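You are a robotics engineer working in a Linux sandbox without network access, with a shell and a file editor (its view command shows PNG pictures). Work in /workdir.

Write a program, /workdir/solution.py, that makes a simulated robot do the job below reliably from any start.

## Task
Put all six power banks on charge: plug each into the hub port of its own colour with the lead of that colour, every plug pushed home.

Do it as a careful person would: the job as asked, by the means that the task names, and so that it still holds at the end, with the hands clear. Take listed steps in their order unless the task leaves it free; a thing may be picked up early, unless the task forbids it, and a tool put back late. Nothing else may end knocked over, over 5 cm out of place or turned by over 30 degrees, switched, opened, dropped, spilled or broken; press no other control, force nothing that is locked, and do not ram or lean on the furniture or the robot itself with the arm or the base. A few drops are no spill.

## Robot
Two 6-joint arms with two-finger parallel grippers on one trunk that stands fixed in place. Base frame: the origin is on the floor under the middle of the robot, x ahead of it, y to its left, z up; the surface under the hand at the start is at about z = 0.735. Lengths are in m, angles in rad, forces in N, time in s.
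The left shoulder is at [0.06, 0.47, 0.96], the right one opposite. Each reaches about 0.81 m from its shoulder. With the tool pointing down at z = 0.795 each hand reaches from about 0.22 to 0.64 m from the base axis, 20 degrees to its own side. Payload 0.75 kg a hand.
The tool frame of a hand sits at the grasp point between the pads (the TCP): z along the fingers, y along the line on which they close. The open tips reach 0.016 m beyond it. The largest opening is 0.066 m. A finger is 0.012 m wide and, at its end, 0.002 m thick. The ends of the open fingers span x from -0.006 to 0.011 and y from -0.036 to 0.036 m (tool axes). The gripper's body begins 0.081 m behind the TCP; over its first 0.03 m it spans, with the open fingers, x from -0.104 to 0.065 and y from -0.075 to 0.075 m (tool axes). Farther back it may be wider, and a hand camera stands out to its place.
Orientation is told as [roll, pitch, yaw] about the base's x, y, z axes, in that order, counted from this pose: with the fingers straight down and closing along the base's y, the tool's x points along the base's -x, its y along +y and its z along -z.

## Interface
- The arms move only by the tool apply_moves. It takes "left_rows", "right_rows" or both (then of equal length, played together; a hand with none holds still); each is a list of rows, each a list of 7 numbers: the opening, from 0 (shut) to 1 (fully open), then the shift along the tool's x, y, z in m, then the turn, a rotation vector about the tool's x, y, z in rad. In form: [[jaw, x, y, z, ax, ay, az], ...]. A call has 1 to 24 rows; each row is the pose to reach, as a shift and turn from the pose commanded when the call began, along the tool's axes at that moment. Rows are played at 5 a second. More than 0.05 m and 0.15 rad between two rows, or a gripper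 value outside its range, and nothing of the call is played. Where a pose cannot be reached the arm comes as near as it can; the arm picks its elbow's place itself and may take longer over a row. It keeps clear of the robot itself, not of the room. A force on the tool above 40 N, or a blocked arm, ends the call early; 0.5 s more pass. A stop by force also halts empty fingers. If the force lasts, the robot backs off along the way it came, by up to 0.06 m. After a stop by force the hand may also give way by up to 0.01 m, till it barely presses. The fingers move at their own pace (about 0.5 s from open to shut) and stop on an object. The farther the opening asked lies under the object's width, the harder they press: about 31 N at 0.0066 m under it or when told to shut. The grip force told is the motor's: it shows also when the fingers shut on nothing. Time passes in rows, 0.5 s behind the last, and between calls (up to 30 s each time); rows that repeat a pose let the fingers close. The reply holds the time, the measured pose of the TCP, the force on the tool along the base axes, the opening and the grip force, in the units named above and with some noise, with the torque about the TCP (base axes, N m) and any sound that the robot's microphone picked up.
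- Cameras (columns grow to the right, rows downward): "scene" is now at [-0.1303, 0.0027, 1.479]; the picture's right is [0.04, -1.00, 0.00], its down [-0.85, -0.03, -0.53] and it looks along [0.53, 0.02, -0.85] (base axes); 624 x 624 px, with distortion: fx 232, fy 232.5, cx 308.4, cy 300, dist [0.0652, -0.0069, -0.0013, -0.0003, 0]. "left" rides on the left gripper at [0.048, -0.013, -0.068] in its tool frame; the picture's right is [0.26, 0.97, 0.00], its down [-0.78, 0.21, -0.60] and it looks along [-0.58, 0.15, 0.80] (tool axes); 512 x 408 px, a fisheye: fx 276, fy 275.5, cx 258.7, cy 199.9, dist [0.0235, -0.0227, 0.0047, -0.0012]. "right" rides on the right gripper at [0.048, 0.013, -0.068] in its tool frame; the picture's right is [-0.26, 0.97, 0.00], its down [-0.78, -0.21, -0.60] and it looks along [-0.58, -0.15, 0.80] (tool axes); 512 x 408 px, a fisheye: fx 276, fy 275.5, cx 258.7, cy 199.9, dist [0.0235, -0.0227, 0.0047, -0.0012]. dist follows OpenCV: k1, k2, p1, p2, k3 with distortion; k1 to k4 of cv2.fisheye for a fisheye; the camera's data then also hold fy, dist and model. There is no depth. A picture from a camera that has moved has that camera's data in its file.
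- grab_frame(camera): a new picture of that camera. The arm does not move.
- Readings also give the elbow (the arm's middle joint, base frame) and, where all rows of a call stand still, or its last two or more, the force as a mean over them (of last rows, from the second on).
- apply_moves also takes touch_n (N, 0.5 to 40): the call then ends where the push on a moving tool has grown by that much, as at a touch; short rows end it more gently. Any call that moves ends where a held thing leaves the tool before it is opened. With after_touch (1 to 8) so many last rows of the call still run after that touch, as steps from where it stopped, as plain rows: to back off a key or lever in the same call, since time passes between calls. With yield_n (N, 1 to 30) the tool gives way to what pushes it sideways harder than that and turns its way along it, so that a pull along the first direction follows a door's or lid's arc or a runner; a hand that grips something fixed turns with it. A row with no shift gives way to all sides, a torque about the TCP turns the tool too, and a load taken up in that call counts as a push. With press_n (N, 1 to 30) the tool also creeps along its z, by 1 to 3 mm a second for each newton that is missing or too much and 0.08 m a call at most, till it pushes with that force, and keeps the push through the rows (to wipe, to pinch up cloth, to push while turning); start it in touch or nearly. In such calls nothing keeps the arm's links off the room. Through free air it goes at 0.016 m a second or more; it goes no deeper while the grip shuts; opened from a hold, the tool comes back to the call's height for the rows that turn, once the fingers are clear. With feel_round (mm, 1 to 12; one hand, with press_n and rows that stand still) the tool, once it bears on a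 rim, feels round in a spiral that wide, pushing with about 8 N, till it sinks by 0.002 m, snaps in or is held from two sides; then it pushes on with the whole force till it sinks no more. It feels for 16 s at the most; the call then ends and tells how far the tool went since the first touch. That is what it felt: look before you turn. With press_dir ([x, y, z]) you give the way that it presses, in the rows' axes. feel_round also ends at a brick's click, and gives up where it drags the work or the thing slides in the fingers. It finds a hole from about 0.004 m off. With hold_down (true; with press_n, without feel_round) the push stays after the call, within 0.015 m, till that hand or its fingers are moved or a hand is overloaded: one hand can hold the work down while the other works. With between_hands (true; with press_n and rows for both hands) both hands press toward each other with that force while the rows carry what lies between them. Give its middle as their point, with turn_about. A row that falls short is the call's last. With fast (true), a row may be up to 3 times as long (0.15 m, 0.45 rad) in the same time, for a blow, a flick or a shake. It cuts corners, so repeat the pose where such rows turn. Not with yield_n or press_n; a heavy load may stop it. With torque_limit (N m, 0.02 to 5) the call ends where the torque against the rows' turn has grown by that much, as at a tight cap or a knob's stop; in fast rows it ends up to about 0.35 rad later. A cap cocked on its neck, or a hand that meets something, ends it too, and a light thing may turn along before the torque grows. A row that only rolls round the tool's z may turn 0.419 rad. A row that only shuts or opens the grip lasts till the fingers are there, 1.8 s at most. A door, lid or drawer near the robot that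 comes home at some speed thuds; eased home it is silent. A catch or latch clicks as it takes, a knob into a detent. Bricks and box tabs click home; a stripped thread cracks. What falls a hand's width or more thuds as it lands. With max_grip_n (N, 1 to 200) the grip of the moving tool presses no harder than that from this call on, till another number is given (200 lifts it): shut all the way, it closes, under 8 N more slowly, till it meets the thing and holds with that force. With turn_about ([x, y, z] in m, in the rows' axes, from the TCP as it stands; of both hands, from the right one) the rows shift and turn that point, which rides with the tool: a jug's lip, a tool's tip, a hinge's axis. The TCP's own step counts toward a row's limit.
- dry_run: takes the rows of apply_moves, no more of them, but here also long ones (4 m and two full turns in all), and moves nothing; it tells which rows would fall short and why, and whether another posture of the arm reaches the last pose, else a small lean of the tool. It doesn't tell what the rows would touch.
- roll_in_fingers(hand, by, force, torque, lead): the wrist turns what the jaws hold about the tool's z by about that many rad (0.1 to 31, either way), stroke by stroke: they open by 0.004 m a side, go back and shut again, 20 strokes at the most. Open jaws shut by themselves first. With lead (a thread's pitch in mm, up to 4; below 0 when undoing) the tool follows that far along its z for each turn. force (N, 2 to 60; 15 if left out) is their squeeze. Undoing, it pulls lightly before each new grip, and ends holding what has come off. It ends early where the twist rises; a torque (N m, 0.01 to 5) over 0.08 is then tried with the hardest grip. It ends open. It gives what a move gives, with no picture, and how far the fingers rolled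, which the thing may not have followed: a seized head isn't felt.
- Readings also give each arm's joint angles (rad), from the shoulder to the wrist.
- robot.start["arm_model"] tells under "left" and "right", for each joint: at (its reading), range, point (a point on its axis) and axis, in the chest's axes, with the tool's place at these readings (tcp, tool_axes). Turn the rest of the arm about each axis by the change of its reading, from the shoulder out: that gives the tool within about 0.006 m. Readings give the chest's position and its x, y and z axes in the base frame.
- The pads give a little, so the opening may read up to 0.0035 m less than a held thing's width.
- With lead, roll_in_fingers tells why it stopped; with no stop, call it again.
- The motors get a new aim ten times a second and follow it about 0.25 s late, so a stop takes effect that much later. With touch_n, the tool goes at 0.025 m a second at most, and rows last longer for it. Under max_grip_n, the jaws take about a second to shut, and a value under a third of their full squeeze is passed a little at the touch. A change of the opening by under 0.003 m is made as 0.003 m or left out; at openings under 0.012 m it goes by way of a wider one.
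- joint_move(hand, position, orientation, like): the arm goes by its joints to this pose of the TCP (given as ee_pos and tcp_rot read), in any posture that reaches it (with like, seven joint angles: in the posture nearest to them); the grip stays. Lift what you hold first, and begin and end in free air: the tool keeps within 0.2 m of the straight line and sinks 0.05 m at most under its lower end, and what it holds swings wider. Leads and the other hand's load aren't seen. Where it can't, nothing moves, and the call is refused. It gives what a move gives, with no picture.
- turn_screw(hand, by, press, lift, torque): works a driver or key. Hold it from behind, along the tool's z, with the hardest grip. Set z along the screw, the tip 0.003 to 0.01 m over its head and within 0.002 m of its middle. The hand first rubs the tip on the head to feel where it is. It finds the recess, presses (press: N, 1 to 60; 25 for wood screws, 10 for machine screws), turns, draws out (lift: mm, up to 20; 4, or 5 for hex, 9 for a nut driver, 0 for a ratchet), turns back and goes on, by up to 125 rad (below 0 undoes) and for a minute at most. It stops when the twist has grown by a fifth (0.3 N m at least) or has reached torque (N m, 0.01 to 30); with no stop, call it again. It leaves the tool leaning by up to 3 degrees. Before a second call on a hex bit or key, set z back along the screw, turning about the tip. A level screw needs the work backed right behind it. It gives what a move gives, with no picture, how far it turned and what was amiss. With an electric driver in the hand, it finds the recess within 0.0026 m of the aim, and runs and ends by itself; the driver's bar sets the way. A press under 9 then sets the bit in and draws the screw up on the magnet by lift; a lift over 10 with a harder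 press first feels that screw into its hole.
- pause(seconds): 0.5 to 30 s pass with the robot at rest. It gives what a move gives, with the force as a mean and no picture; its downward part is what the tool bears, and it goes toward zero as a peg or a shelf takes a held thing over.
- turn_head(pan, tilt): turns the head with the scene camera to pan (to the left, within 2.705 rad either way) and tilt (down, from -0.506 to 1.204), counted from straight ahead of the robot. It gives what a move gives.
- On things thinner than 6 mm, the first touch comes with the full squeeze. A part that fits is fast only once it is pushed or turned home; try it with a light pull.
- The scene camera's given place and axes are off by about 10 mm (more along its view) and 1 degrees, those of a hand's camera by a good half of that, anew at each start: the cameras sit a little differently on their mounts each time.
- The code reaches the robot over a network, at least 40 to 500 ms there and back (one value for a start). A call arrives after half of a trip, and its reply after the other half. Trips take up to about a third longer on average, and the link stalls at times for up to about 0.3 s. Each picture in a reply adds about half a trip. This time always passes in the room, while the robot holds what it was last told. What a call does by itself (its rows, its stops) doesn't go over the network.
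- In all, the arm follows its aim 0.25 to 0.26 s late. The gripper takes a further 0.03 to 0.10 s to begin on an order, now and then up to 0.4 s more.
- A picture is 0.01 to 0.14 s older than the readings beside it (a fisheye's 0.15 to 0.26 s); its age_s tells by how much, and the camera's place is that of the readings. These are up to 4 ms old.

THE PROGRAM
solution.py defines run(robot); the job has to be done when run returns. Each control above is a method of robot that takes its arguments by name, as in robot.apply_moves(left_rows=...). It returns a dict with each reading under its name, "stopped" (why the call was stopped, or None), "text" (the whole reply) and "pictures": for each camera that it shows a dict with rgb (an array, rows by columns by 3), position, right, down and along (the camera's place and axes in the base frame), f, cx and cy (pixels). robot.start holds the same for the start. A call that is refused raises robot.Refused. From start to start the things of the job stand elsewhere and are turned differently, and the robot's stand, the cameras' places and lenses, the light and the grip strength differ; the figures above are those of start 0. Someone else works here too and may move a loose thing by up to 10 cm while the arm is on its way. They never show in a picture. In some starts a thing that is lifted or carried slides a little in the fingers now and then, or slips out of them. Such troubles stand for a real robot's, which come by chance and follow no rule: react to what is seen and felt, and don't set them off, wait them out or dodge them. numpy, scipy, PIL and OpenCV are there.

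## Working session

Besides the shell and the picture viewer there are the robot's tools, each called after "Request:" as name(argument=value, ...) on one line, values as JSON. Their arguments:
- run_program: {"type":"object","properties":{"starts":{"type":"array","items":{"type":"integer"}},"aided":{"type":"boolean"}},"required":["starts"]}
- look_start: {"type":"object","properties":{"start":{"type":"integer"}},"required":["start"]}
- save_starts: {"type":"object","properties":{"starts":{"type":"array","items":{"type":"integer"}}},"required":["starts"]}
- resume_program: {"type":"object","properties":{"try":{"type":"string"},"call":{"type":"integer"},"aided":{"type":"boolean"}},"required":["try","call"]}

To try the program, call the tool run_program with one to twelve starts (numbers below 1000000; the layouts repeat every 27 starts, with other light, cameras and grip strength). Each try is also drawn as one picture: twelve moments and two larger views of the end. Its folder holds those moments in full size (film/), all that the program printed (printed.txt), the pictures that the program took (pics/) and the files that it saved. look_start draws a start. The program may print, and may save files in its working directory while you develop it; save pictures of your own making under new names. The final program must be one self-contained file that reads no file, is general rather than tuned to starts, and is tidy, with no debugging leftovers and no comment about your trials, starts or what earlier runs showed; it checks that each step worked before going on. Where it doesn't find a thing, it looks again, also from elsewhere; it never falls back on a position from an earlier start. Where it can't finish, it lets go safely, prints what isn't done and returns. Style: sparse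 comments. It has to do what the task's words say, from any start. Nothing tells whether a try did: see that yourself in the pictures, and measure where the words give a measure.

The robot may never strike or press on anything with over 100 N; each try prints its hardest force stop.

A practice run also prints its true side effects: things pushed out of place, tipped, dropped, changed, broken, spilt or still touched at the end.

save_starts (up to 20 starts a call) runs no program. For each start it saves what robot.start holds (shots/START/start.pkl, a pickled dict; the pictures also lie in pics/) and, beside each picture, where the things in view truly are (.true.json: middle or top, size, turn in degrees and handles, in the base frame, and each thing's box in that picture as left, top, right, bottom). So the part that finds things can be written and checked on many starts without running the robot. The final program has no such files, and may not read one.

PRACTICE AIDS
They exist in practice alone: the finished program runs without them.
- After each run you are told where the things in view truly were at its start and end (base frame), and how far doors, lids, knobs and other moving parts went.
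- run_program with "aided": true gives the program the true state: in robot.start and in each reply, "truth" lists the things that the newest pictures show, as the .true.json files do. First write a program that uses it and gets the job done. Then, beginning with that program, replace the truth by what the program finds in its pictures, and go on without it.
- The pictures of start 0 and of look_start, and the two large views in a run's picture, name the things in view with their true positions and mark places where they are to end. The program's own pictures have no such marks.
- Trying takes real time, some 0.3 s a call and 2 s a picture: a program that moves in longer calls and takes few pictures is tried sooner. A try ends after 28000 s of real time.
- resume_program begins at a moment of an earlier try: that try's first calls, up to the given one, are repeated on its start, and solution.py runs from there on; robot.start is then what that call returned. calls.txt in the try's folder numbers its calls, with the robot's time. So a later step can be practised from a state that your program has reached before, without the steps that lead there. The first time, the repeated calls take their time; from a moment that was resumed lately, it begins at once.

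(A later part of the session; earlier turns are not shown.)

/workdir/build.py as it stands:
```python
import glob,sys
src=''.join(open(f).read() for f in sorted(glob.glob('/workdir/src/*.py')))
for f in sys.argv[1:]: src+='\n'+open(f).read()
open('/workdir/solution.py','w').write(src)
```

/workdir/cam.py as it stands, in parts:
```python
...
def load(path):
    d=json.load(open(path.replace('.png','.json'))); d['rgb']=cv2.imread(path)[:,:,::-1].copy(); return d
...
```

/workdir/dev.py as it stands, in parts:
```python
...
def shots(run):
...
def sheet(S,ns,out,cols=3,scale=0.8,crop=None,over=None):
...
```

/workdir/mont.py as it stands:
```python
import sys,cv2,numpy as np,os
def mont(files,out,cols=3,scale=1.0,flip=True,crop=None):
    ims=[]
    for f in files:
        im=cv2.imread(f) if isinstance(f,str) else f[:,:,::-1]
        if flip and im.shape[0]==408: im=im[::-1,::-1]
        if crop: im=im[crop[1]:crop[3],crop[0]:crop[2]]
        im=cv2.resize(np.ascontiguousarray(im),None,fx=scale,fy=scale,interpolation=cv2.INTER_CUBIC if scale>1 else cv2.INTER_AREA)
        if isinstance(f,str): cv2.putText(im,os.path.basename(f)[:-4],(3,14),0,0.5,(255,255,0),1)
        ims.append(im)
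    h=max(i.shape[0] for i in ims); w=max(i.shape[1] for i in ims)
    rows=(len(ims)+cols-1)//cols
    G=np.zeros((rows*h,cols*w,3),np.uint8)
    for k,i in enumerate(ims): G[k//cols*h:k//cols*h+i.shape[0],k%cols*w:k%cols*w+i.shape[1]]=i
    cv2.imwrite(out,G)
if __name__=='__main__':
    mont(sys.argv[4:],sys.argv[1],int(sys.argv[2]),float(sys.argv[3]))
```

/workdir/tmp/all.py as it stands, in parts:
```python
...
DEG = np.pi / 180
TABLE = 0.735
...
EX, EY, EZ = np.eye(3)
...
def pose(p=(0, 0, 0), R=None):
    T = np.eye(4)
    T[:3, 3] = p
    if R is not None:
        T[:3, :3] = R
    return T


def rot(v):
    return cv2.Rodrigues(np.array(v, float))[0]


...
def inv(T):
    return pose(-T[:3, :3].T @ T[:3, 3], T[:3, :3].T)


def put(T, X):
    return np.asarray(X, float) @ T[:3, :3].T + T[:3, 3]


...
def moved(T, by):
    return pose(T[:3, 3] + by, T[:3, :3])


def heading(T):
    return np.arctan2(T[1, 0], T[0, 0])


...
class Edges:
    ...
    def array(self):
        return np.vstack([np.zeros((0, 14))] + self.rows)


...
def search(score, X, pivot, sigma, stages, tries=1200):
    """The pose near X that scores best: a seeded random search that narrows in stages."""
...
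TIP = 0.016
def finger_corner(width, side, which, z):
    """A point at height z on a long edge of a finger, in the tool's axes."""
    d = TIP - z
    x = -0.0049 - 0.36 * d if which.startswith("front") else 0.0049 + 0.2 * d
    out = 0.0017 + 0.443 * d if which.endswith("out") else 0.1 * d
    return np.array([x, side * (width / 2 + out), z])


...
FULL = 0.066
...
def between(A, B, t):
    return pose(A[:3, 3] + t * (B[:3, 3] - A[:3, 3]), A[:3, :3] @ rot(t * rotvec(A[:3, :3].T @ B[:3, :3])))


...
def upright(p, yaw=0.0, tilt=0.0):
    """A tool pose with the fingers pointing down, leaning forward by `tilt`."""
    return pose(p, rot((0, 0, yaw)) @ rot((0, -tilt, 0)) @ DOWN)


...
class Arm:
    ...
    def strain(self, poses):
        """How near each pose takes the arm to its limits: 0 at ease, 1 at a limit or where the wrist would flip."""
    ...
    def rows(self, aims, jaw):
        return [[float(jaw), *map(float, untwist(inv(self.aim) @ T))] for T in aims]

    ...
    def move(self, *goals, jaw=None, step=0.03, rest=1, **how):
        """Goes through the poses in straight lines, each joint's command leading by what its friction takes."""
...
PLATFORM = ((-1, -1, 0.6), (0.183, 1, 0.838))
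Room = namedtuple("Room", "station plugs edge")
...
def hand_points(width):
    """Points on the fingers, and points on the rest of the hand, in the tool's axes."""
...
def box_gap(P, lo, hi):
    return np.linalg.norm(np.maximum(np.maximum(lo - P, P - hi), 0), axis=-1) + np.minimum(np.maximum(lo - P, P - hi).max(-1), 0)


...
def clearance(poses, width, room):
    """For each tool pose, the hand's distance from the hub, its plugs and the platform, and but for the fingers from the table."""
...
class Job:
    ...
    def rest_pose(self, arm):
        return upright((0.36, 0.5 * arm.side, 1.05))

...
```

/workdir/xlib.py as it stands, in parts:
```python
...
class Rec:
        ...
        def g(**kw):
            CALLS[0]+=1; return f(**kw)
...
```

```bash
cd /workdir; cat t_ferry.py; cat lay.py | head -30; cat src/c_station.py | head -40; cat src/b_hand.py
```

```text
from dev import *
import time
info=pickle.load(open('tmp/lay.pkl','rb'))
class R: pass
HP=[]
for t in np.arange(-26,27)*0.005:
    a=min(abs(t)/0.025,np.pi/2); HP.append((0.025*(1-np.cos(a))+abs(t)-0.025*a,-np.sign(t)*0.025*np.sin(a),0.002))
HP=np.array(HP)
for s in [int(a) for a in sys.argv[1:]] or range(27):
    S,names=info[s]; S=moved(S,(0.02,0,0))
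    r=R(); r.start=pickle.load(open('shots/%d/start.pkl'%s,'rb')); arms=[Arm(r,'left'),Arm(r,'right')]
    scene=Picture(r.start['pictures']['scene']); xs=np.arange(0.15, S[0, 3] - 0.08, 0.003)
    light = np.median(scene.from_above(scene.rgb.mean(-1), xs, S[1, 3] + np.linspace(-0.25, 0.25, 50), TABLE)[0], 1)
    dark = np.flatnonzero(light < 0.72 * light[-5:].mean()); edge=(xs[dark[-1]] if len(dark) else xs[0])+0.02
    out='%2d'%s; 
    for c in range(6):
        P=[names.get(name((c,kd))) for kd in (0,1)]; L=names.get('short %s lead'%COLOURS[c])
        if all(P):
            a=(P[0]['yaw']+90)*DEG; ce=np.mean([t['centre'] for t in P],0); F=flat(ce[0],ce[1],TABLE,a)@pose(-0.14*EX)
        elif L: F=flat(L['centre'][0]-0.07,L['centre'][1],TABLE,0)
        else: continue
        plugs={(k,kd) for k in range(c) for kd in (0,1)}
        taken=np.vstack([np.full((1,3),9.)]+[put(S,lattice((-0.13,PORT_Y[k]-0.06,0),(0,PORT_Y[k]+0.01,0),0.015)) for k in range(c)])
        room=Room(S,plugs,edge); t0=time.time()
        import io,contextlib
        with contextlib.redirect_stdout(io.StringIO()) as o: p=plan_ferry(arms,put(F,HP),np.zeros(len(HP)),*places(arms,c,room,taken),room)
        if p is None: out+=' | %s NONE      '%COLOURS[c][0]; continue
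        X=inv(S)@p[3]; out+=' | %s%s %s i%d%s %4.0f %4.0f %3.0f'%(COLOURS[c][0],p[0].hand[0],o.getvalue().split()[2],p[1]-26,"H"*(8-len(p[2])),*(X[:2,3]-berth(c))*1e3,heading(X)/DEG)
    print(out,'%.1f'%(time.time()-t0),flush=True)
from dev import *
COL=dict(red=(255,0,0),yellow=(200,180,0),green=(0,160,0),blue=(0,0,255),pink=(255,100,200),white=(120,120,120))
ims=[];info={}
for s in range(27):
    p=loadpic(f'shots/{s}/pics/000_scene.png'); sc,S=station_from_afar(p)
    names={}
    for ss in (s,s+27):
      for cam in ('scene','left','right'):
        f=f'shots/{ss}/pics/000_{cam}.true.json'
        if os.path.exists(f) and ss==s:
            for t in json.load(open(f))['things']: names[t['name']]=t
    k=320; im=np.full((190,380,3),255,np.uint8)
    px=lambda P:tuple(np.rint([190-k*(P[1]+0.03),190-k*(P[0]-.15)]).astype(int).tolist())
    def poly(P,c,t=1): cv2.polylines(im,[np.array([px(q) for q in P])],True,c,t,cv2.LINE_AA)
    poly(put(S,[(0,.185,0),(.16,.185,0),(.16,-.185,0),(0,-.185,0)]),(0,0,0))
    for i,c in enumerate(COLOURS): cv2.circle(im,px(put(S,(0,PORT_Y[i],0))),2,COL[c],-1)
    for n,t in names.items():
        c=COL[n.split()[1]]
        if 'lead' in n: poly(t['corners'],c)
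        else:
            y=(t['yaw']+90)*DEG; d=np.array([np.cos(y),np.sin(y),0])*.02
            cv2.line(im,px(t['centre']-d),px(t['centre']+d),c,4 if 'wide' in n else 2)
    for sd in (1,-1): cv2.circle(im,px((.06+.12,.47*sd)),int(.6*k),(200,200,200))
    cv2.putText(im,'%d %.2f %.2f %.0f'%(s,S[0,3],S[1,3],heading(S)/DEG),(3,12),0,.4,(0,0,0)); cv2.rectangle(im,(0,0),(379,189),(0,0,0))
    ims.append(im); info[s]=(S,names)
pickle.dump(info,open('tmp/lay.pkl','wb'))
mont(ims,'tmp/m.png',4,1.0)


# ---------------------------------------------------------------- the station
# Its frame: on the table under the middle of the hub's front, x into the hub, y to the left.

PORT_Y = 0.154 - 0.056 * np.arange(6)
PORT_Z = 0.028
BANK_Y = PORT_Y - 0.028
BANK_X, BANK_Z, BANK_TOP = 0.0504, 0.074, 0.0864


def station_from_afar(pic):
    """The station's pose to about a centimetre, from the row of coloured banks and patches."""
    cell = 0.003
    xs, ys = np.arange(0.1, 1.0, cell), np.arange(-0.6, 0.6, cell)
    maps = pic.maps[:WHITE]
    layers = []
    for z, spots in ((BANK_TOP, [(x, y, k) for k in range(WHITE) for x in (0.055, 0.075, 0.1, 0.125, 0.14) for y in BANK_Y[k:k + 1]]),
                     (PORT_Z, [(0, PORT_Y[k] + d, k) for k in range(WHITE) for d in (-0.011, 0.011)])):
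        layers.append(([cv2.GaussianBlur(pic.from_above(m, xs, ys, TABLE + z)[0], (0, 0), 1.2) for m in maps], spots))
    pad, best = 75, (0, None)
    for yaw in np.arange(-40, 40.1, 1.5) * DEG:
        score = np.zeros((WHITE, len(xs) - 2 * pad, len(ys) - 2 * pad), np.float32)
        for images, spots in layers:
            for x, y, k in spots:
                i, j = np.rint(rot((0, 0, yaw))[:2, :2] @ (x, y) / cell).astype(int) + pad
                score[k] += images[k][i:i + score.shape[1], j:j + score.shape[2]] / 7
        total = np.sqrt(score).mean(0)
        i, j = np.unravel_index(total.argmax(), total.shape)
        if total[i, j] > best[0]:
            best = (total[i, j], flat(xs[i + pad], ys[j + pad], TABLE, yaw))
    return best


TINTS = np.array([[1, -0.55, -0.55], [0.4, 0.5, -1.1], [-0.7, 1.1, -0.4], [-0.6, -0.3, 1], [1, -1, 0.2], [0.2, 0.3, 0.5]])


def port_edges():
    E = Edges()
    for k in range(6):


# ---------------------------------------------------------------- the fingers as their own camera sees them

TIP = 0.016


def finger_corner(width, side, which, z):
    """A point at height z on a long edge of a finger, in the tool's axes."""
    d = TIP - z
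    x = -0.0049 - 0.36 * d if which.startswith("front") else 0.0049 + 0.2 * d
    out = 0.0017 + 0.443 * d if which.endswith("out") else 0.1 * d
    return np.array([x, side * (width / 2 + out), z])


def finger_edges(width, M):
    E, dark = Edges(), (-0.33, -0.33, -0.33)
    for side in (1, -1):
        at = lambda which, z: finger_corner(width, side, which, z)
        if side * inv(M)[1, 3] < width / 2 - 0.003:
            E.add(at("front", 0.014), at("front", -0.035), 25, -EX, dark, 1)
            E.add(at("front", TIP) + 0.0015 * EX, at("back", TIP) - 0.0015 * EX, 8, EZ, dark, 1)
        E.add(at("back out", 0.014), at("back out", -0.022), 20, (1, side, 0), dark, 1)
    return E.array()


def finger_shadow(pic, mount, width, grow, sides=(1, -1)):
    """The pixels that the fingers cover."""
    mask = np.zeros((pic.h, pic.w), np.uint8)
    profile = ((-0.02, -0.026), (0.013, -0.026), (0.02, -0.033), (0.024, -0.042), (0.023, -0.05), (0.016, -0.06), (-0.033, -0.062))
    for side in sides:
        blade = [finger_corner(width, side, w, z) for w in ("front", "back", "back out", "front out") for z in (TIP, -0.03)]
        root = [(x, side * (width / 2 + out), z) for x, z in profile for out in (0.1 * (TIP - z), 0.028)]
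        for corners in (np.array(blade), np.array(root)):
            t = np.linspace(0, 1, 21)[:, None, None, None]
            P = put(inv(mount), (corners[:, None] * t + corners[None] * (1 - t)).reshape(-1, 3))
            shown = (P[:, 2] > 0.002) & (np.linalg.norm(P, axis=1) > 0.03)
            outline = cv2.convexHull(np.rint(8 * pic.project(P[shown])).astype(np.int32))
            cv2.fillConvexPoly(mask, outline, 1, shift=3)
    return cv2.dilate(mask, cv2.getStructuringElement(cv2.MORPH_ELLIPSE, (2 * grow + 1,) * 2)) > 0


def fit_mount(shots, told):
    """The camera's true pose in the tool's axes, from pictures of the fingers at several openings."""
    probes = []
    for pic, width in shots:
        dark = ramp(pic.rgb.max(-1), 110, 80).astype(np.float32)
        within, beside = [], []
        for side in (1, -1):
            for z in (0.014, 0.01, 0.005, 0, -0.008, -0.016, -0.024):
                f, b, c = (finger_corner(width, side, w, z) for w in ("front", "back", "back out"))
                within += [f + 0.001 * EX, b, 0.9 * c + 0.1 * b]
                beside += [f - (0.002, side * 0.002, 0), c + (0.002, side * 0.003, 0)]
            beside += [(x, side * width / 2, 0.0205) for x in (-0.005, 0, 0.005)]
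        probes.append((pic, {k: cv2.GaussianBlur(dark, (0, 0), k) for k in (8, 4, 2)}, np.array(within), np.array(beside)))

    def score(T, k):
        return sum(pic.lookup(dark[k], pic.project(put_all(T, a))).mean(1) - pic.lookup(dark[k], pic.project(put_all(T, b))).mean(1)
                   for pic, dark, a, b in probes)

    sigma = np.r_[[0.009] * 3, [0.011] * 3]
    rough, _ = search(score, inv(told), pose(), sigma, (8, 8, 4, 4, 2, 2), 600)
    views = [(pic, pose(), lambda M, w=width: finger_edges(w, M)) for pic, width in shots]
    return Fit(views, inv(told), pose(), sigma, (8, 5, 3, 2, 1.5), start=rough, groups=1, grow=0.2)
```

```bash
cd /workdir; python3 -c "
from dev import *
info=pickle.load(open('tmp/lay.pkl','rb'))
for s in range(27):
    S=info[s][0]; S=moved(S,(0.02,0,0))
    print(s,'%.3f %.3f %3.0f'%(S[0,3],S[1,3],heading(S)/DEG),' red x %.3f y %.2f  white x %.3f y %.2f'%(*put(S,(0,.154,0))[:2],*put(S,(0,-.126,0))[:2]))
"; cat runs/*/printed.txt | grep -m3 "mine ok" | cut -c1-400; grep -l "mine ok" runs/*/printed.txt
```

```text
0 0.435 0.093 -10  red x 0.462 y 0.24  white x 0.413 y -0.03
1 0.483 -0.036   4  red x 0.474 y 0.12  white x 0.491 y -0.16
2 0.357 -0.129   0  red x 0.356 y 0.02  white x 0.358 y -0.25
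3 0.423 -0.069 -12  red x 0.454 y 0.08  white x 0.398 y -0.19
4 0.384 0.027  -4  red x 0.395 y 0.18  white x 0.375 y -0.10
5 0.474 -0.018  12  red x 0.441 y 0.13  white x 0.501 y -0.14
6 0.474 -0.045  -8  red x 0.497 y 0.11  white x 0.455 y -0.17
7 0.435 -0.039   0  red x 0.434 y 0.11  white x 0.436 y -0.16
8 0.483 0.060   2  red x 0.478 y 0.21  white x 0.487 y -0.07
9 0.486 0.021 -16  red x 0.528 y 0.17  white x 0.451 y -0.10
10 0.492 0.042   0  red x 0.491 y 0.20  white x 0.493 y -0.08
11 0.456 -0.120   0  red x 0.455 y 0.03  white x 0.457 y -0.25
12 0.498 0.072   0  red x 0.497 y 0.23  white x 0.499 y -0.05
13 0.417 -0.072 -10  red x 0.444 y 0.08  white x 0.395 y -0.20
14 0.393 -0.090 -16  red x 0.435 y 0.06  white x 0.358 y -0.21
15 0.474 -0.102  12  red x 0.441 y 0.05  white x 0.501 y -0.23
16 0.477 -0.117 -16  red x 0.519 y 0.03  white x 0.442 y -0.24
17 0.417 0.003   4  red x 0.408 y 0.16  white x 0.425 y -0.12
18 0.495 0.012   0  red x 0.494 y 0.17  white x 0.496 y -0.11
19 0.489 -0.057   5  red x 0.476 y 0.10  white x 0.500 y -0.18
20 0.495 0.066  -6  red x 0.510 y 0.22  white x 0.483 y -0.06
21 0.492 0.012   4  red x 0.483 y 0.17  white x 0.500 y -0.11
22 0.453 -0.126   4  red x 0.444 y 0.03  white x 0.461 y -0.25
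23 0.450 -0.027 -13  red x 0.485 y 0.12  white x 0.422 y -0.15
24 0.417 -0.084  -1  red x 0.420 y 0.07  white x 0.415 y -0.21
25 0.432 -0.021 -10  red x 0.459 y 0.13  white x 0.410 y -0.15
26 0.447 0.030 -12  red x 0.478 y 0.18  white x 0.422 y -0.09
0.15 0 0 mine ok to 0.26 strain 0.00 0.00 | left hand would fall short: row 6, 7, 8, 9, 10, 11, 12, 13, 14, 15, 16, 17, 18, 19, 20, 21 (row 6: the arm would meet the robot's body; short by 0.009 m and 0.0 rad; no clear posture reaches the last pose from here)
0.15 0.3 0 mine ok to 0.21 strain 0.00 0.00 | left hand would fall short: row 9, 10, 11, 12, 13, 14, 15, 16, 17, 18, 19, 20, 21 (row 9: the arm would meet the robot's body; short by 0.004 m and 0.0 rad; no clear posture reaches the last pose from here)
0.15 0.5 0 mine ok to 0.19 strain 0.00 0.00 | left hand would fall short: row 11, 12, 13, 14, 15, 16, 17, 18, 19, 20, 21 (row 11: the arm would meet the robot's body; short by 0.012 m and 0.0 rad; no clear posture reaches the last pose from here)
runs/029_start4/printed.txt
```

```bash
cd /workdir; python3 -c "
from dev import *
S=shots('032_start2')
ns=[n for n in S if S[n]['tag'] in('glance','mid') and 170<n<335]
print(ns)
sheet(S,[n for n in ns if S[n]['tag']=='glance'][:12],'tmp/a.png',4,0.7)
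"
```

```text
[174, 176, 221, 223, 238, 240, 256, 258, 260, 276, 278, 295, 297, 299, 314, 316, 333]
```

View /workdir/tmp/a.png

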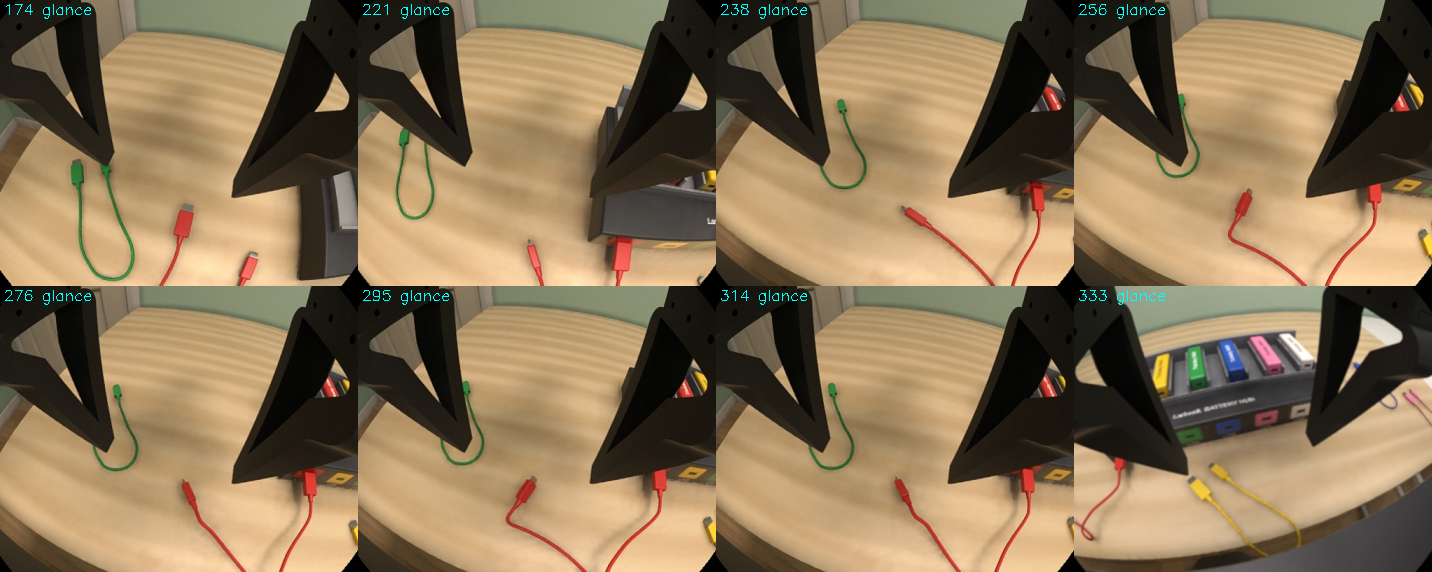

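```bash
cd /workdir; grep -n "PLAN" runs/032_start2/printed.txt | cut -c1-220 | head -20; cat runs/029_start4/printed.txt | cut -c1-160 | head -30
```

```text
71:PLAN wide red plug cost 0.29 left 0.35 False [ 55.7 322.6   4. ] [0.  0.  3.9] from [ -0.3 301.2   4. ] [0.  0.  3.9]
113:PLAN wide red plug cost 0.41 left 0.35 False [ 65.9 328.1   4. ] [0.  0.  8.9] from [  8.4 310.9   4. ] [0.  0.  8.9]
122:PLAN wide red plug cost 0.03 left 0.45 False dock from [ 64.3 319.2   4. ] [ 0.   0.  -1.1]
147:PLAN narrow red plug cost 0.76 left 0.12 False [-40.  320.   11.5] [34.5 32.1 81.6] from [-15.2 235.4   6. ] [87.9 22.6 22.6]
155:PLAN narrow red plug cost 0.68 left 0.35 False [-40.  280.   11.5] [-34.5  32.1 -81.6] from [-40.9 301.9   6. ] [79.7 49.6 49.6]
163:PLAN narrow red plug cost 0.46 left 0.25 False dock from [-32.8 290.4   4. ] [ 0.   0.  -6.2]
165:PLAN narrow red plug cost 0.62 left 0.0 False [-40.  300.   11.5] [34.5 32.1 81.6] from [-31.  292.    6.3] [65.5 -5.2 -6.8]
173:PLAN narrow red plug cost 0.67 left 0.25 False [-40.  280.   11.5] [-34.5  32.1 -81.6] from [-28.1 294.8   6. ] [87.1 26.5 26.5]
181:PLAN narrow red plug cost 0.67 left 0.25 False dock from [-33.2 291.8   4. ] [  0.    0.  -16.2]
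183:PLAN narrow red plug cost 0.62 left 0.0 False [-40.  300.   11.5] [34.5 32.1 81.6] from [-29.7 292.2   6.1] [ 54.6 -11.5 -14.1]
191:PLAN narrow red plug cost 0.67 left 0.35 False [-40.  280.   11.5] [-34.5  32.1 -81.6] from [-28.4 299.9   6. ] [86.2 30.4 30.4]
206:PLAN wide yellow plug cost 1.22 right 0.0 False dock from [-60.7  50.    4. ] [ 0.   0.  33.8]
234:PLAN narrow yellow plug cost 0.30 right 0.25 False dock from [-38.5  13.6   4. ] [  0.    0.  -26.1]
275:PLAN wide green plug cost 0.12 left 0.35 False [182.9 314.2   4. ] [0.  0.  3.9] from [154.7 304.1   4. ] [0.  0.  3.9]
304:PLAN wide green plug cost 0.16 left 0.35 False [183.2 314.6   4. ] [0.  0.  3.9] from [155.2 303.7   4. ] [0.  0.  3.9]
321:PLAN wide green plug cost 1.57 left 0.12 False [-40. 220.   4.] [ 0.   0.  28.6] from [149.9 288.6   4. ] [ 0.   0.  -1.1]
330:PLAN wide green plug cost 0.24 right 0.25 False dock from [-36.5 228.5   4. ] [ 0.   0.  38.9]
{'stopped': None, 'text': "left hand would fall short: row 6, 7, 8, 9, 10, 11, 12, 13, 14, 15, 16, 17, 18, 19, 20, 21 (row 6: the arm would meet the robot's bod
0.15 0 0 mine ok to 0.26 strain 0.00 0.00 | left hand would fall short: row 6, 7, 8, 9, 10, 11, 12, 13, 14, 15, 16, 17, 18, 19, 20, 21 (row 6: the arm would mee
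0.15 0.3 0 mine ok to 0.21 strain 0.00 0.00 | left hand would fall short: row 9, 10, 11, 12, 13, 14, 15, 16, 17, 18, 19, 20, 21 (row 9: the arm would meet the r
0.15 0.5 0 mine ok to 0.19 strain 0.00 0.00 | left hand would fall short: row 11, 12, 13, 14, 15, 16, 17, 18, 19, 20, 21 (row 11: the arm would meet the robot's
0.15 0.7 0 mine ok to 0.18 strain 0.00 0.00 | left hand would fall short: row 11, 12, 13, 14, 15, 16, 17, 18, 19, 20, 21 (row 11: the arm would meet the robot's
0.15 0 0.5 mine ok to 0.26 strain 0.43 0.77 | left hand would fall short: row 6, 7, 8, 9, 10, 11, 12, 13, 14, 15, 16, 17, 18, 19, 20, 21 (row 6: the arm would m
0.15 0.3 0.5 mine ok to 0.24 strain 0.00 0.13 | left hand would fall short: row 8, 9, 10, 11, 12, 13, 14, 15, 16, 17, 18, 19, 20, 21 (row 8: the arm would meet 
0.15 0.5 0.5 mine ok to 0.22 strain 0.00 0.00 | left hand would fall short: row 10, 11, 12, 13, 14, 15, 16, 17, 18, 19, 20, 21 (row 10: the arm would meet the r
0.4 0 0 mine ok to 0.26 strain 0.49 1.08 | left hand would fall short: row 6, 7, 8, 9, 10, 11, 12, 13, 14, 15, 16, 17, 18, 19, 20, 21 (row 6: the arm would meet
0.4 0.3 0 mine ok to 0.21 strain 0.00 0.03 | left hand would fall short: row 9, 10, 11, 12, 13, 14, 15, 16, 17, 18, 19, 20, 21 (row 9: the arm would meet the ro
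0.4 0.5 0 mine ok to 0.19 strain 0.00 0.00 | left hand would fall short: row 11, 12, 13, 14, 15, 16, 17, 18, 19, 20, 21 (row 11: the arm would meet the robot's 
0.4 0.7 0 mine ok to 0.18 strain 0.00 0.00 | left hand would fall short: row 11, 12, 13, 14, 15, 16, 17, 18, 19, 20, 21 (row 11: the arm would meet the robot's 
0.4 0 0.5 mine ok to 0.26 strain 0.46 0.88 | left hand would fall short: row 6, 7, 8, 9, 10, 11, 12, 13, 14, 15, 16, 17, 18, 19, 20, 21 (row 6: the arm would me
0.4 0.3 0.5 mine ok to 0.24 strain 0.00 0.19 | left hand would fall short: row 8, 9, 10, 11, 12, 13, 14, 15, 16, 17, 18, 19, 20, 21 (row 8: the arm would meet t
0.4 0.5 0.5 mine ok to 0.22 strain 0.00 0.00 | left hand would fall short: row 10, 11, 12, 13, 14, 15, 16, 17, 18, 19, 20, 21 (row 10: the arm would meet the ro
-0.1 0 0 mine ok to 0.26 strain 2.43 0.73 | left hand would fall short: row 1, 2, 3, 4, 5, 6, 7, 8, 9, 10, 11, 12, 13, 14, 15, 16, 17, 18, 19, 20, 21 (row 1: th
-0.1 0.3 0 mine ok to 0.21 strain 2.54 1.42 | left hand would fall short: row 1, 2, 3, 4, 5, 6, 7, 8, 9, 10, 11, 12, 13, 14, 15, 16, 17, 18, 19, 20, 21 (row 1: 
-0.1 0.5 0 mine ok to 0.19 strain 2.73 2.76 | left hand would fall short: row 1, 2, 3, 4, 5, 6, 7, 8, 9, 10, 11, 12, 13, 14, 15, 16, 17, 18, 19, 20, 21 (row 1: 
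-0.1 0.7 0 mine ok to 0.18 strain 2.99 3.04 | left hand would fall short: row 1, 2, 3, 4, 5, 6, 7, 8, 9, 10, 11, 12, 13, 14, 15, 16, 17, 18, 19, 20, 21 (row 1: 
-0.1 0 0.5 mine ok to 0.26 strain 0.00 0.36 | left hand would fall short: row 6, 7, 8, 9, 10, 11, 12, 13, 14, 15, 16, 17, 18, 19, 20, 21 (row 6: the arm would m
-0.1 0.3 0.5 mine ok to 0.24 strain 0.12 0.00 | left hand would fall short: row 8, 9, 10, 11, 12, 13, 14, 15, 16, 17, 18, 19, 20, 21 (row 8: the arm would meet 
-0.1 0.5 0.5 mine ok to 0.22 strain 0.43 0.00 | left hand would fall short: row 10, 11, 12, 13, 14, 15, 16, 17, 18, 19, 20, 21 (row 10: the arm would meet the r
```

```bash
cd /workdir; cat > x_plat2.py <<'EOF'
import re
def run(robot):
    job=JOB[0]=Job(Rec(robot))
    for a in job.arms: a.move(job.rest_pose(a))
    rng=np.random.default_rng(0); out=[]
    while len(out)<700:
        arm=job.arms[rng.integers(2)]; y=arm.side*rng.uniform(-0.2,0.65)
        H=pose(R=rot(rng.uniform(-0.3,0.6)*EY))@upright((0,0,0),rng.uniform(-2.2,2.2),rng.uniform(-0.3,0.8))@pose(-TIP*EZ)
        if H[2,2]>-0.6: continue
        w=rng.choice([0.004,0.024,0.04]); down=rng.random()<0.25
        if down:
            x=rng.uniform(0.12,0.24); poses=[pose((x,y,z))@H for z in np.linspace(0.96,0.74,23)]
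        else:
            z=TABLE+rng.uniform(0,0.11); poses=[pose((x,y,z))@H for x in np.linspace(0.37,0.15,23)]
        room=Room(pose((0.9,0,TABLE)),set(),0.2)
        c=clearance(poses,w,room); st=arm.strain(poses)
        k=np.flatnonzero(c<-0.005); k=k[0] if len(k) else 22
        if st[:k+1].max()>0.85 or c[0]<0.02: continue
        via=moved(poses[0],np.array([0.37,y,0.95])-poses[0][:3,3])
        try: r=robot.dry_run(**{arm.hand+'_rows':arm.rows([via]+poses,w/FULL)})
        except robot.Refused as e: print(e); continue
        out.append(dict(hand=arm.hand,poses=np.array(poses),w=w,text=r['text'],down=down))
    pickle.dump(out,open('plat.pkl','wb'))
    print(len(out))
EOF
python3 build.py xlib.py x_plat2.py
```

```text
(no output)
```

Request:
run_program(starts=[4], aided=true)

```text
start 4: the program ran to its end; ended at 48 s after 702 calls; force stops 0; side effects: none; picture: runs/033_start4/film.png
truly, at the start (base frame, m): short red lead middle [0.382, 0.292, 0.737]; wide red plug middle [0.452, 0.332, 0.739], turned -65.0 degrees; narrow red plug middle [0.47, 0.297, 0.739], turned -65.0 degrees; short yellow lead middle [0.235, 0.227, 0.737]; wide yellow plug middle [0.313, 0.261, 0.739], turned -80.0 degrees; narrow yellow plug middle [0.321, 0.222, 0.739], turned -80.0 degrees; short green lead middle [0.315, 0.46, 0.737]; wide green plug middle [0.398, 0.437, 0.739], turned -120.0 degrees; narrow green plug middle [0.379, 0.401, 0.739], turned -120.0 degrees; short blue lead middle [0.442, -0.258, 0.739]; wide blue plug middle [0.518, -0.249, 0.739], turned -100.0 degrees; narrow blue plug middle [0.511, -0.289, 0.739], turned -100.0 degrees; short pink lead middle [0.446, -0.459, 0.737]; wide pink plug middle [0.504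, -0.396, 0.739], turned -56.0 degrees; narrow pink plug middle [0.527, -0.429, 0.739], turned -56.0 degrees; short white lead middle [0.311, -0.273, 0.737]
truly, at the end (base frame, m): short red lead middle [0.382, 0.292, 0.737]; wide red plug middle [0.452, 0.332, 0.739], turned -65.0 degrees; narrow red plug middle [0.47, 0.297, 0.739], turned -65.0 degrees; short yellow lead middle [0.235, 0.227, 0.737]; wide yellow plug middle [0.313, 0.261, 0.739], turned -80.0 degrees; narrow yellow plug middle [0.321, 0.222, 0.739], turned -80.0 degrees; short green lead middle [0.315, 0.46, 0.737]; wide green plug middle [0.398, 0.437, 0.739], turned -120.0 degrees; narrow green plug middle [0.379, 0.401, 0.739], turned -120.0 degrees; short blue lead middle [0.442, -0.258, 0.739]; wide blue plug middle [0.518, -0.249, 0.739], turned -100.0 degrees; narrow blue plug middle [0.511, -0.289, 0.739], turned -100.0 degrees; short pink lead middle [0.446, -0.459, 0.737]; wide pink plug middle [0.504, -0.396, 0.739], turned -56.0 degrees; narrow pink plug middle [0.527, -0.429, 0.739], turned -56.0 degrees; short white lead middle [0.311, -0.273, 0.737]
700
```

```bash
cd /workdir; cat > t_plat.py <<'EOF'
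from dev import *
import re
D=pickle.load(open('runs/033_start4/plat.pkl','rb'))
B=[]; why=Counter()
for d in D:
    m=re.search(r'\(row (\d+): ([^;]*); short by (\S+) m and (\S+) rad',d['text'])
    if not m: why[d['text'][:30]]+=1; continue
    why[m[2]]+=1
    k=int(m[1])-2
    if 'body' not in m[2] or k<1: continue
    A,C=d['poses'][k-1],d['poses'][k]
    B.append((d,A,C,float(m[3])))
print(why,len(B))
print(Counter(b[3] for b in B))
pickle.dump(B,open('tmp/plat.pkl','wb'))
rows=[]
for d,A,C,s in B:
    T=between(A,C,0.5)
    f,r=(put(T,P) for P in hand_points(d['w']))
    P=np.r_[f,r]; g=box_gap(P,*PLATFORM); k=g.argmin()
    rows.append((g[k]*1e3,d['down'],*(P[k]*1e3),*(put(inv(T),P[k])*1e3),d['w']*1e3))
R=np.array(rows)
print(np.percentile(R[:,0],[0,1,5,25,50,75,95,99,100]))
np.set_printoptions(precision=0)
for lo,hi in ((-1,-.6),(-.6,-.5),(-.5,-.4),(-.4,-.3),(-.3,-.1),(-.1,.1),(.1,.3),(.3,.4),(.4,.5),(.5,.6),(.6,1)):
    m=(R[:,3]>lo*1e3)&(R[:,3]<hi*1e3); print(lo,hi,m.sum(),np.percentile(R[m,0],[0,25,50,75,100]))
o=np.argsort(-R[:,0]); print(R[o[:40]]); print(R[o[-15:]])
EOF
python3 t_plat.py
```

```text
Counter({"the arm would meet the robot's body": 611, 'every row is in reach': 57, 'the arm is stretched': 24, 'joint 5 at its end (1 is at the shoulder)': 7, 'joint 6 at its end (1 is at the shoulder)': 1}) 611
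Counter({0.005: 83, 0.004: 80, 0.011: 78, 0.007: 71, 0.006: 57, 0.01: 56, 0.008: 54, 0.009: 53, 0.012: 50, 0.013: 29})
[-36.812 -27.936 -21.786  -8.632  -2.182   5.378  16.925  67.201 103.937]
-1 -0.6 25 [-34. -16.  -4.  -1.  13.]
-0.6 -0.5 32 [-27.  -5.   5.   8.  67.]
-0.5 -0.4 37 [-22.  -4.   7.  15. 104.]
-0.4 -0.3 37 [-23.  -5.  -1.   9.  16.]
-0.3 -0.1 90 [-37. -10.  -4.   1.  17.]
-0.1 0.1 113 [-27. -11.  -4.   3.  19.]
0.1 0.3 126 [-32. -11.  -4.   1.  17.]
0.3 0.4 37 [-31.  -3.   0.   6.  62.]
0.4 0.5 40 [-20.  -1.   5.  11.  66.]
0.5 0.6 54 [-23.  -8.   0.   9.  94.]
0.6 1 20 [-22. -11.  -7.  -1.  13.]
[[ 104.    1.  144. -455.  942.    5.   22.   16.   40.]
 [  94.    1.  172. -489.  932.    5.  -14.   16.   24.]
 [  94.    1.  167.  550.  932.    5.   -4.   16.    4.]
 [  86.    1.  140.  518.  924.   -5.  -22.   16.   40.]
 [  76.    1.  164. -480.  914.    5.   -4.   16.    4.]
 [  72.    1.  150. -413.  910.   -5.   14.   16.   24.]
 [  67.    1.  181. -515.  905.    5.  -22.   16.   40.]
 [  66.    1.  157.  435.  904.   -5.   14.   16.   24.]
 [  65.    1.  196.  519.  901.    5.   -4.   16.    4.]
 [  62.    1.  176.  433.  900.   -5.   14.   16.   24.]
 [  62.    1.  142.  352.  900.    5.  -22.   16.   40.]
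 [  46.    1.  185.  429.  884.   -5.   -4.   16.    4.]
 [  43.    1.  165. -404.  881.   -5.  -14.   16.   24.]
 [  37.    1.  205.  399.  868.    5.   20.   16.   40.]
 [  35.    1.  191. -440.  872.    5.   22.   16.   40.]
 [  34.    1.  149.  583.  872.    5.    4.   16.    4.]
 [  30.    1.  197. -436.  864.   -5.    4.   16.    4.]
 [  26.    1.  187.  400.  864.    5.   -4.   16.    4.]
 [  26.    1.  182. -564.  864.   -5.   -4.   16.    4.]
 [  26.    1.  182.  493.  864.    5.   20.   16.   40.]
 [  26.    1.  197.  543.  859.    5.   12.   16.   24.]
 [  23.    0.  206.  523.  841.    9.   12.   -2.    4.]
 [  23.    1.  197.  518.  857.    5.   14.   16.   24.]
 [  21.    0.  200. -467.  851.  -18.   20.  -21.    4.]
 [  20.    1.  175. -532.  858.    5.   20.   16.   40.]
 [  19.    1.  178.  525.  857.    5.  -20.   16.   40.]
 [  19.    0.  195.  -45.  853.   24.   30.  -35.    4.]
 [  17.    0.  190.  400.  854.   40.  -50.  -81.    4.]
 [  17.    0.  200. -209.  836.  -25.   30.  -47.    4.]
 [  17.    1.  200.  400.  841.    9.  -12.   -2.    4.]
 [  17.    0.  197.  512.  848.   10.  -16.  -12.    4.]
 [  17.    0.  200.  222.  834.  -25.   30.  -35.    4.]
 [  16.    0.  199.  199.  835.    9.   12.   -2.    4.]
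 [  16.    1.  196.  455.  847.  -12.  -30.   -2.   40.]
 [  16.    0.  195.  329.  848.  -15.  -16.  -12.    4.]
 [  16.    0.  199. -172.  840.   24.  -30.  -35.    4.]
 [  16.    0.  199. -391.  841.  -15.  -16.  -12.    4.]
 [  16.    0.  197.  369.  845.   -9.   30.  -35.    4.]
 [  16.    0.  199.  279.  840.  -15.  -16.  -12.    4.]
 [  16.    0.  168.   81.  854. -104.  -35.  -81.    4.]]
[[ -25.    0.  149.   27.  813.   70.   35.  -80.   40.]
 [ -25.    0.  157.  113.  813.   70.   35.  -80.   24.]
 [ -26.    0.  157.  -32.  791.   70.  -35.  -81.   40.]
 [ -27.    0.  156.   61.  809.   70.  -35.  -81.   24.]
 [ -27.    0.  156.  173.  807.   40.   75.  -81.   24.]
 [ -27.    0.  156. -530.  807.   70.   35.  -60.   24.]
 [ -28.    0.  154. -278.  810.   70.  -35.  -60.   24.]
 [ -28.    0.  155. -628.  806.    9.  -12.   -2.    4.]
 [ -28.    0.  155.  207.  799.   70.   35.  -60.   24.]
 [ -29.    0.  154. -621.  802.  -18.   20.  -21.    4.]
 [ -29.    1.  116. -269.  809.   70.   35.  -60.    4.]
 [ -31.    0.  152.  341.  806.   70.   35.  -81.    4.]
 [ -32.    0.  151.  167.  803.   70.  -35. -111.    4.]
 [ -34.    0.  149. -681.  804.   70.   35.  -60.   40.]
 [ -37.    0.  146. -156.  801.   70.  -35.  -80.    4.]]
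```

```bash
cd /workdir; cat > t_plat2.py <<'EOF'
from dev import *
from scipy.optimize import least_squares
B=pickle.load(open('tmp/plat.pkl','rb'))
np.set_printoptions(precision=1)
data=[]
for d,A,C,s in B:
    T=between(A,C,0.5); data.append((T,d['w'],1 if d['hand']=='left' else -1,d['down']))
def grid(lo,hi,n): return np.stack(np.meshgrid(*(np.linspace(a,b,k) for a,b,k in zip(lo,hi,n))),-1).reshape(-1,3)
names='X Zt Zb m rx0 rx1 ry rz0 rz1 bx0 bx1 by bz0 bz1 sx sy sz0 sz1 cx cy0 cy1 cz0 cz1 wx wy'.split()
x0=np.array([0.183,0.838,0.80,0.012,-0.025,0.024,0.028,-0.06,-0.035,-0.02,0.02,0.075,-0.10,-0.081,-0.104,0.025,-0.12,-0.081,0.065,-0.03,0.005,-0.085,-0.06,0.03,0.03])
def parts(p,w,side):
    v=dict(zip(names,p))
    f=np.array([finger_corner(w,s,wh,z) for s in (1,-1) for wh in ("front","back","front out","back out") for z in np.linspace(TIP,-0.03,6)])
    roots=grid((v['rx0'],-w/2-v['ry'],v['rz0']),(v['rx1'],w/2+v['ry'],v['rz1']),(3,3,3))
    bar=grid((v['bx0'],-v['by'],v['bz0']),(v['bx1'],v['by'],v['bz1']),(3,9,3))
    spine=grid((v['sx'],-v['sy'],v['sz0']),(0,v['sy'],v['sz1']),(7,3,3))
    cam=grid((0.03,v['cy0'],v['cz0']),(v['cx'],v['cy1'],v['cz1']),(3,3,3))*(1,side,1)
    wrist=grid((-v['wx'],-v['wy'],-0.2),(v['wx'],v['wy'],-0.081),(3,3,8))
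    return f,roots,bar,spine,cam,wrist
use=[d for d in data if not (0.3<abs(d[0][1,3])<0.64 and d[0][2,3]>0.85)]
def res(p,which=False):
    out=[];W=[]
    for T,w,side,down in use:
        g=[box_gap(put(T,P),(-1,-1,p[2]),(p[0],1,p[1])).min() for P in parts(p,w,side)]
        out.append(min(g)-p[3]); W.append(np.argmin(g))
    return (np.array(out)*1e3,np.array(W)) if which else np.r_[np.array(out)*1e3,(p-x0)*1e3/6]
r=least_squares(res,x0,loss='soft_l1',f_scale=3,diff_step=None,x_scale=0.01,max_nfev=25)
print({n:round(v*1e3,1) for n,v in zip(names,r.x)})
e,W=res(r.x,True)
for k in range(6): 
    if (W==k).any(): print(k,(W==k).sum(),np.percentile(e[W==k],[0,5,25,50,75,95,100]))
for k in np.argsort(-abs(e))[:15]: T,w,side,down=use[k]; print('%.0f'%e[k],W[k],w,side,down,T[:3,3]*1e3,T[:3,2],T[:3,0])
pickle.dump(r.x,open('tmp/platx.pkl','wb'))
EOF
time python3 t_plat2.py
```

```text
{'X': np.float64(218.2), 'Zt': np.float64(836.5), 'Zb': np.float64(830.8), 'm': np.float64(-1.9), 'rx0': np.float64(-26.6), 'rx1': np.float64(27.9), 'ry': np.float64(30.8), 'rz0': np.float64(-69.7), 'rz1': np.float64(-42.7), 'bx0': np.float64(-23.0), 'bx1': np.float64(6.0), 'by': np.float64(67.9), 'bz0': np.float64(-107.2), 'bz1': np.float64(-76.5), 'sx': np.float64(-105.8), 'sy': np.float64(24.8), 'sz0': np.float64(-120.0), 'sz1': np.float64(-78.7), 'cx': np.float64(56.4), 'cy0': np.float64(-33.4), 'cy1': np.float64(6.7), 'cz0': np.float64(-102.7), 'cz1': np.float64(-65.1), 'wx': np.float64(23.6), 'wy': np.float64(34.1)}
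0 318 [-0.9 -0.9 -0.7 -0.2  0.5  2.  15.9]
1 123 [-0.9 -0.9 -0.6 -0.   0.8  2.2  3.4]
2 31 [-0.9 -0.9 -0.7 -0.5 -0.1  0.5  1.5]
3 4 [-0.3 -0.3 -0.2 -0.2 -0.2 -0.1 -0.1]
4 65 [-0.9 -0.9 -0.6 -0.4  0.3  1.5  2.3]
5 12 [-0.7 -0.7 -0.5 -0.3  0.   0.5  0.6]
16 0 0.004 1 True [149.6 -25.4 865.7] [-0.6 -0.5 -0.7] [-0.   0.8 -0.6]
9 0 0.004 1 True [183.5 267.6 860.2] [ 0.3 -0.1 -1. ] [-0.2  1.  -0.2]
8 0 0.004 1 True [159.8 153.4 859.7] [-0.1  0.4 -0.9] [-0.8 -0.6 -0.2]
8 0 0.004 1 True [130.1  82.5 859.4] [-0.1  0.4 -0.9] [-0.6 -0.7 -0.3]
7 0 0.004 -1 True [148.9 -37.7 858.7] [-0.5  0.2 -0.9] [-0.3  0.9  0.3]
7 0 0.004 1 True [154.3 144.7 858.7] [ 0.2  0.5 -0.9] [-0.7 -0.5 -0.4]
4 0 0.04 1 True [170.4 169.5 860.3] [ 0.3 -0.1 -1. ] [ 0.   1.  -0.1]
4 0 0.04 1 True [135.9 124.8 857.6] [ 0.3 -0.5 -0.8] [-0.1  0.8 -0.6]
3 1 0.004 1 False [196.  588.  784.3] [-0.1 -0.  -1. ] [-1.   0.   0.1]
3 0 0.04 1 True [162.  242.2 860.1] [-0.3  0.2 -0.9] [-0.7 -0.7  0.1]
3 1 0.004 1 False [218.6 479.4 763.5] [-0.2  0.1 -1. ] [-0.1 -1.  -0. ]
3 1 0.04 -1 False [ 216.3 -479.2  784.7] [-0.1  0.  -1. ] [-1.  -0.   0.1]
3 1 0.04 -1 False [ 196.2 -176.2  771.7] [-0.1 -0.  -1. ] [-1.  -0.   0.1]
3 0 0.04 1 True [151.6 274.1 860. ] [-0.2  0.3 -0.9] [-0.8 -0.7 -0.1]
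2 0 0.024 -1 False [ 185.8 -632.9  846. ] [-0.  0. -1.] [-1. -0.  0.]
real	2m21.092s
user	2m22.451s
sys	0m0.126s
```

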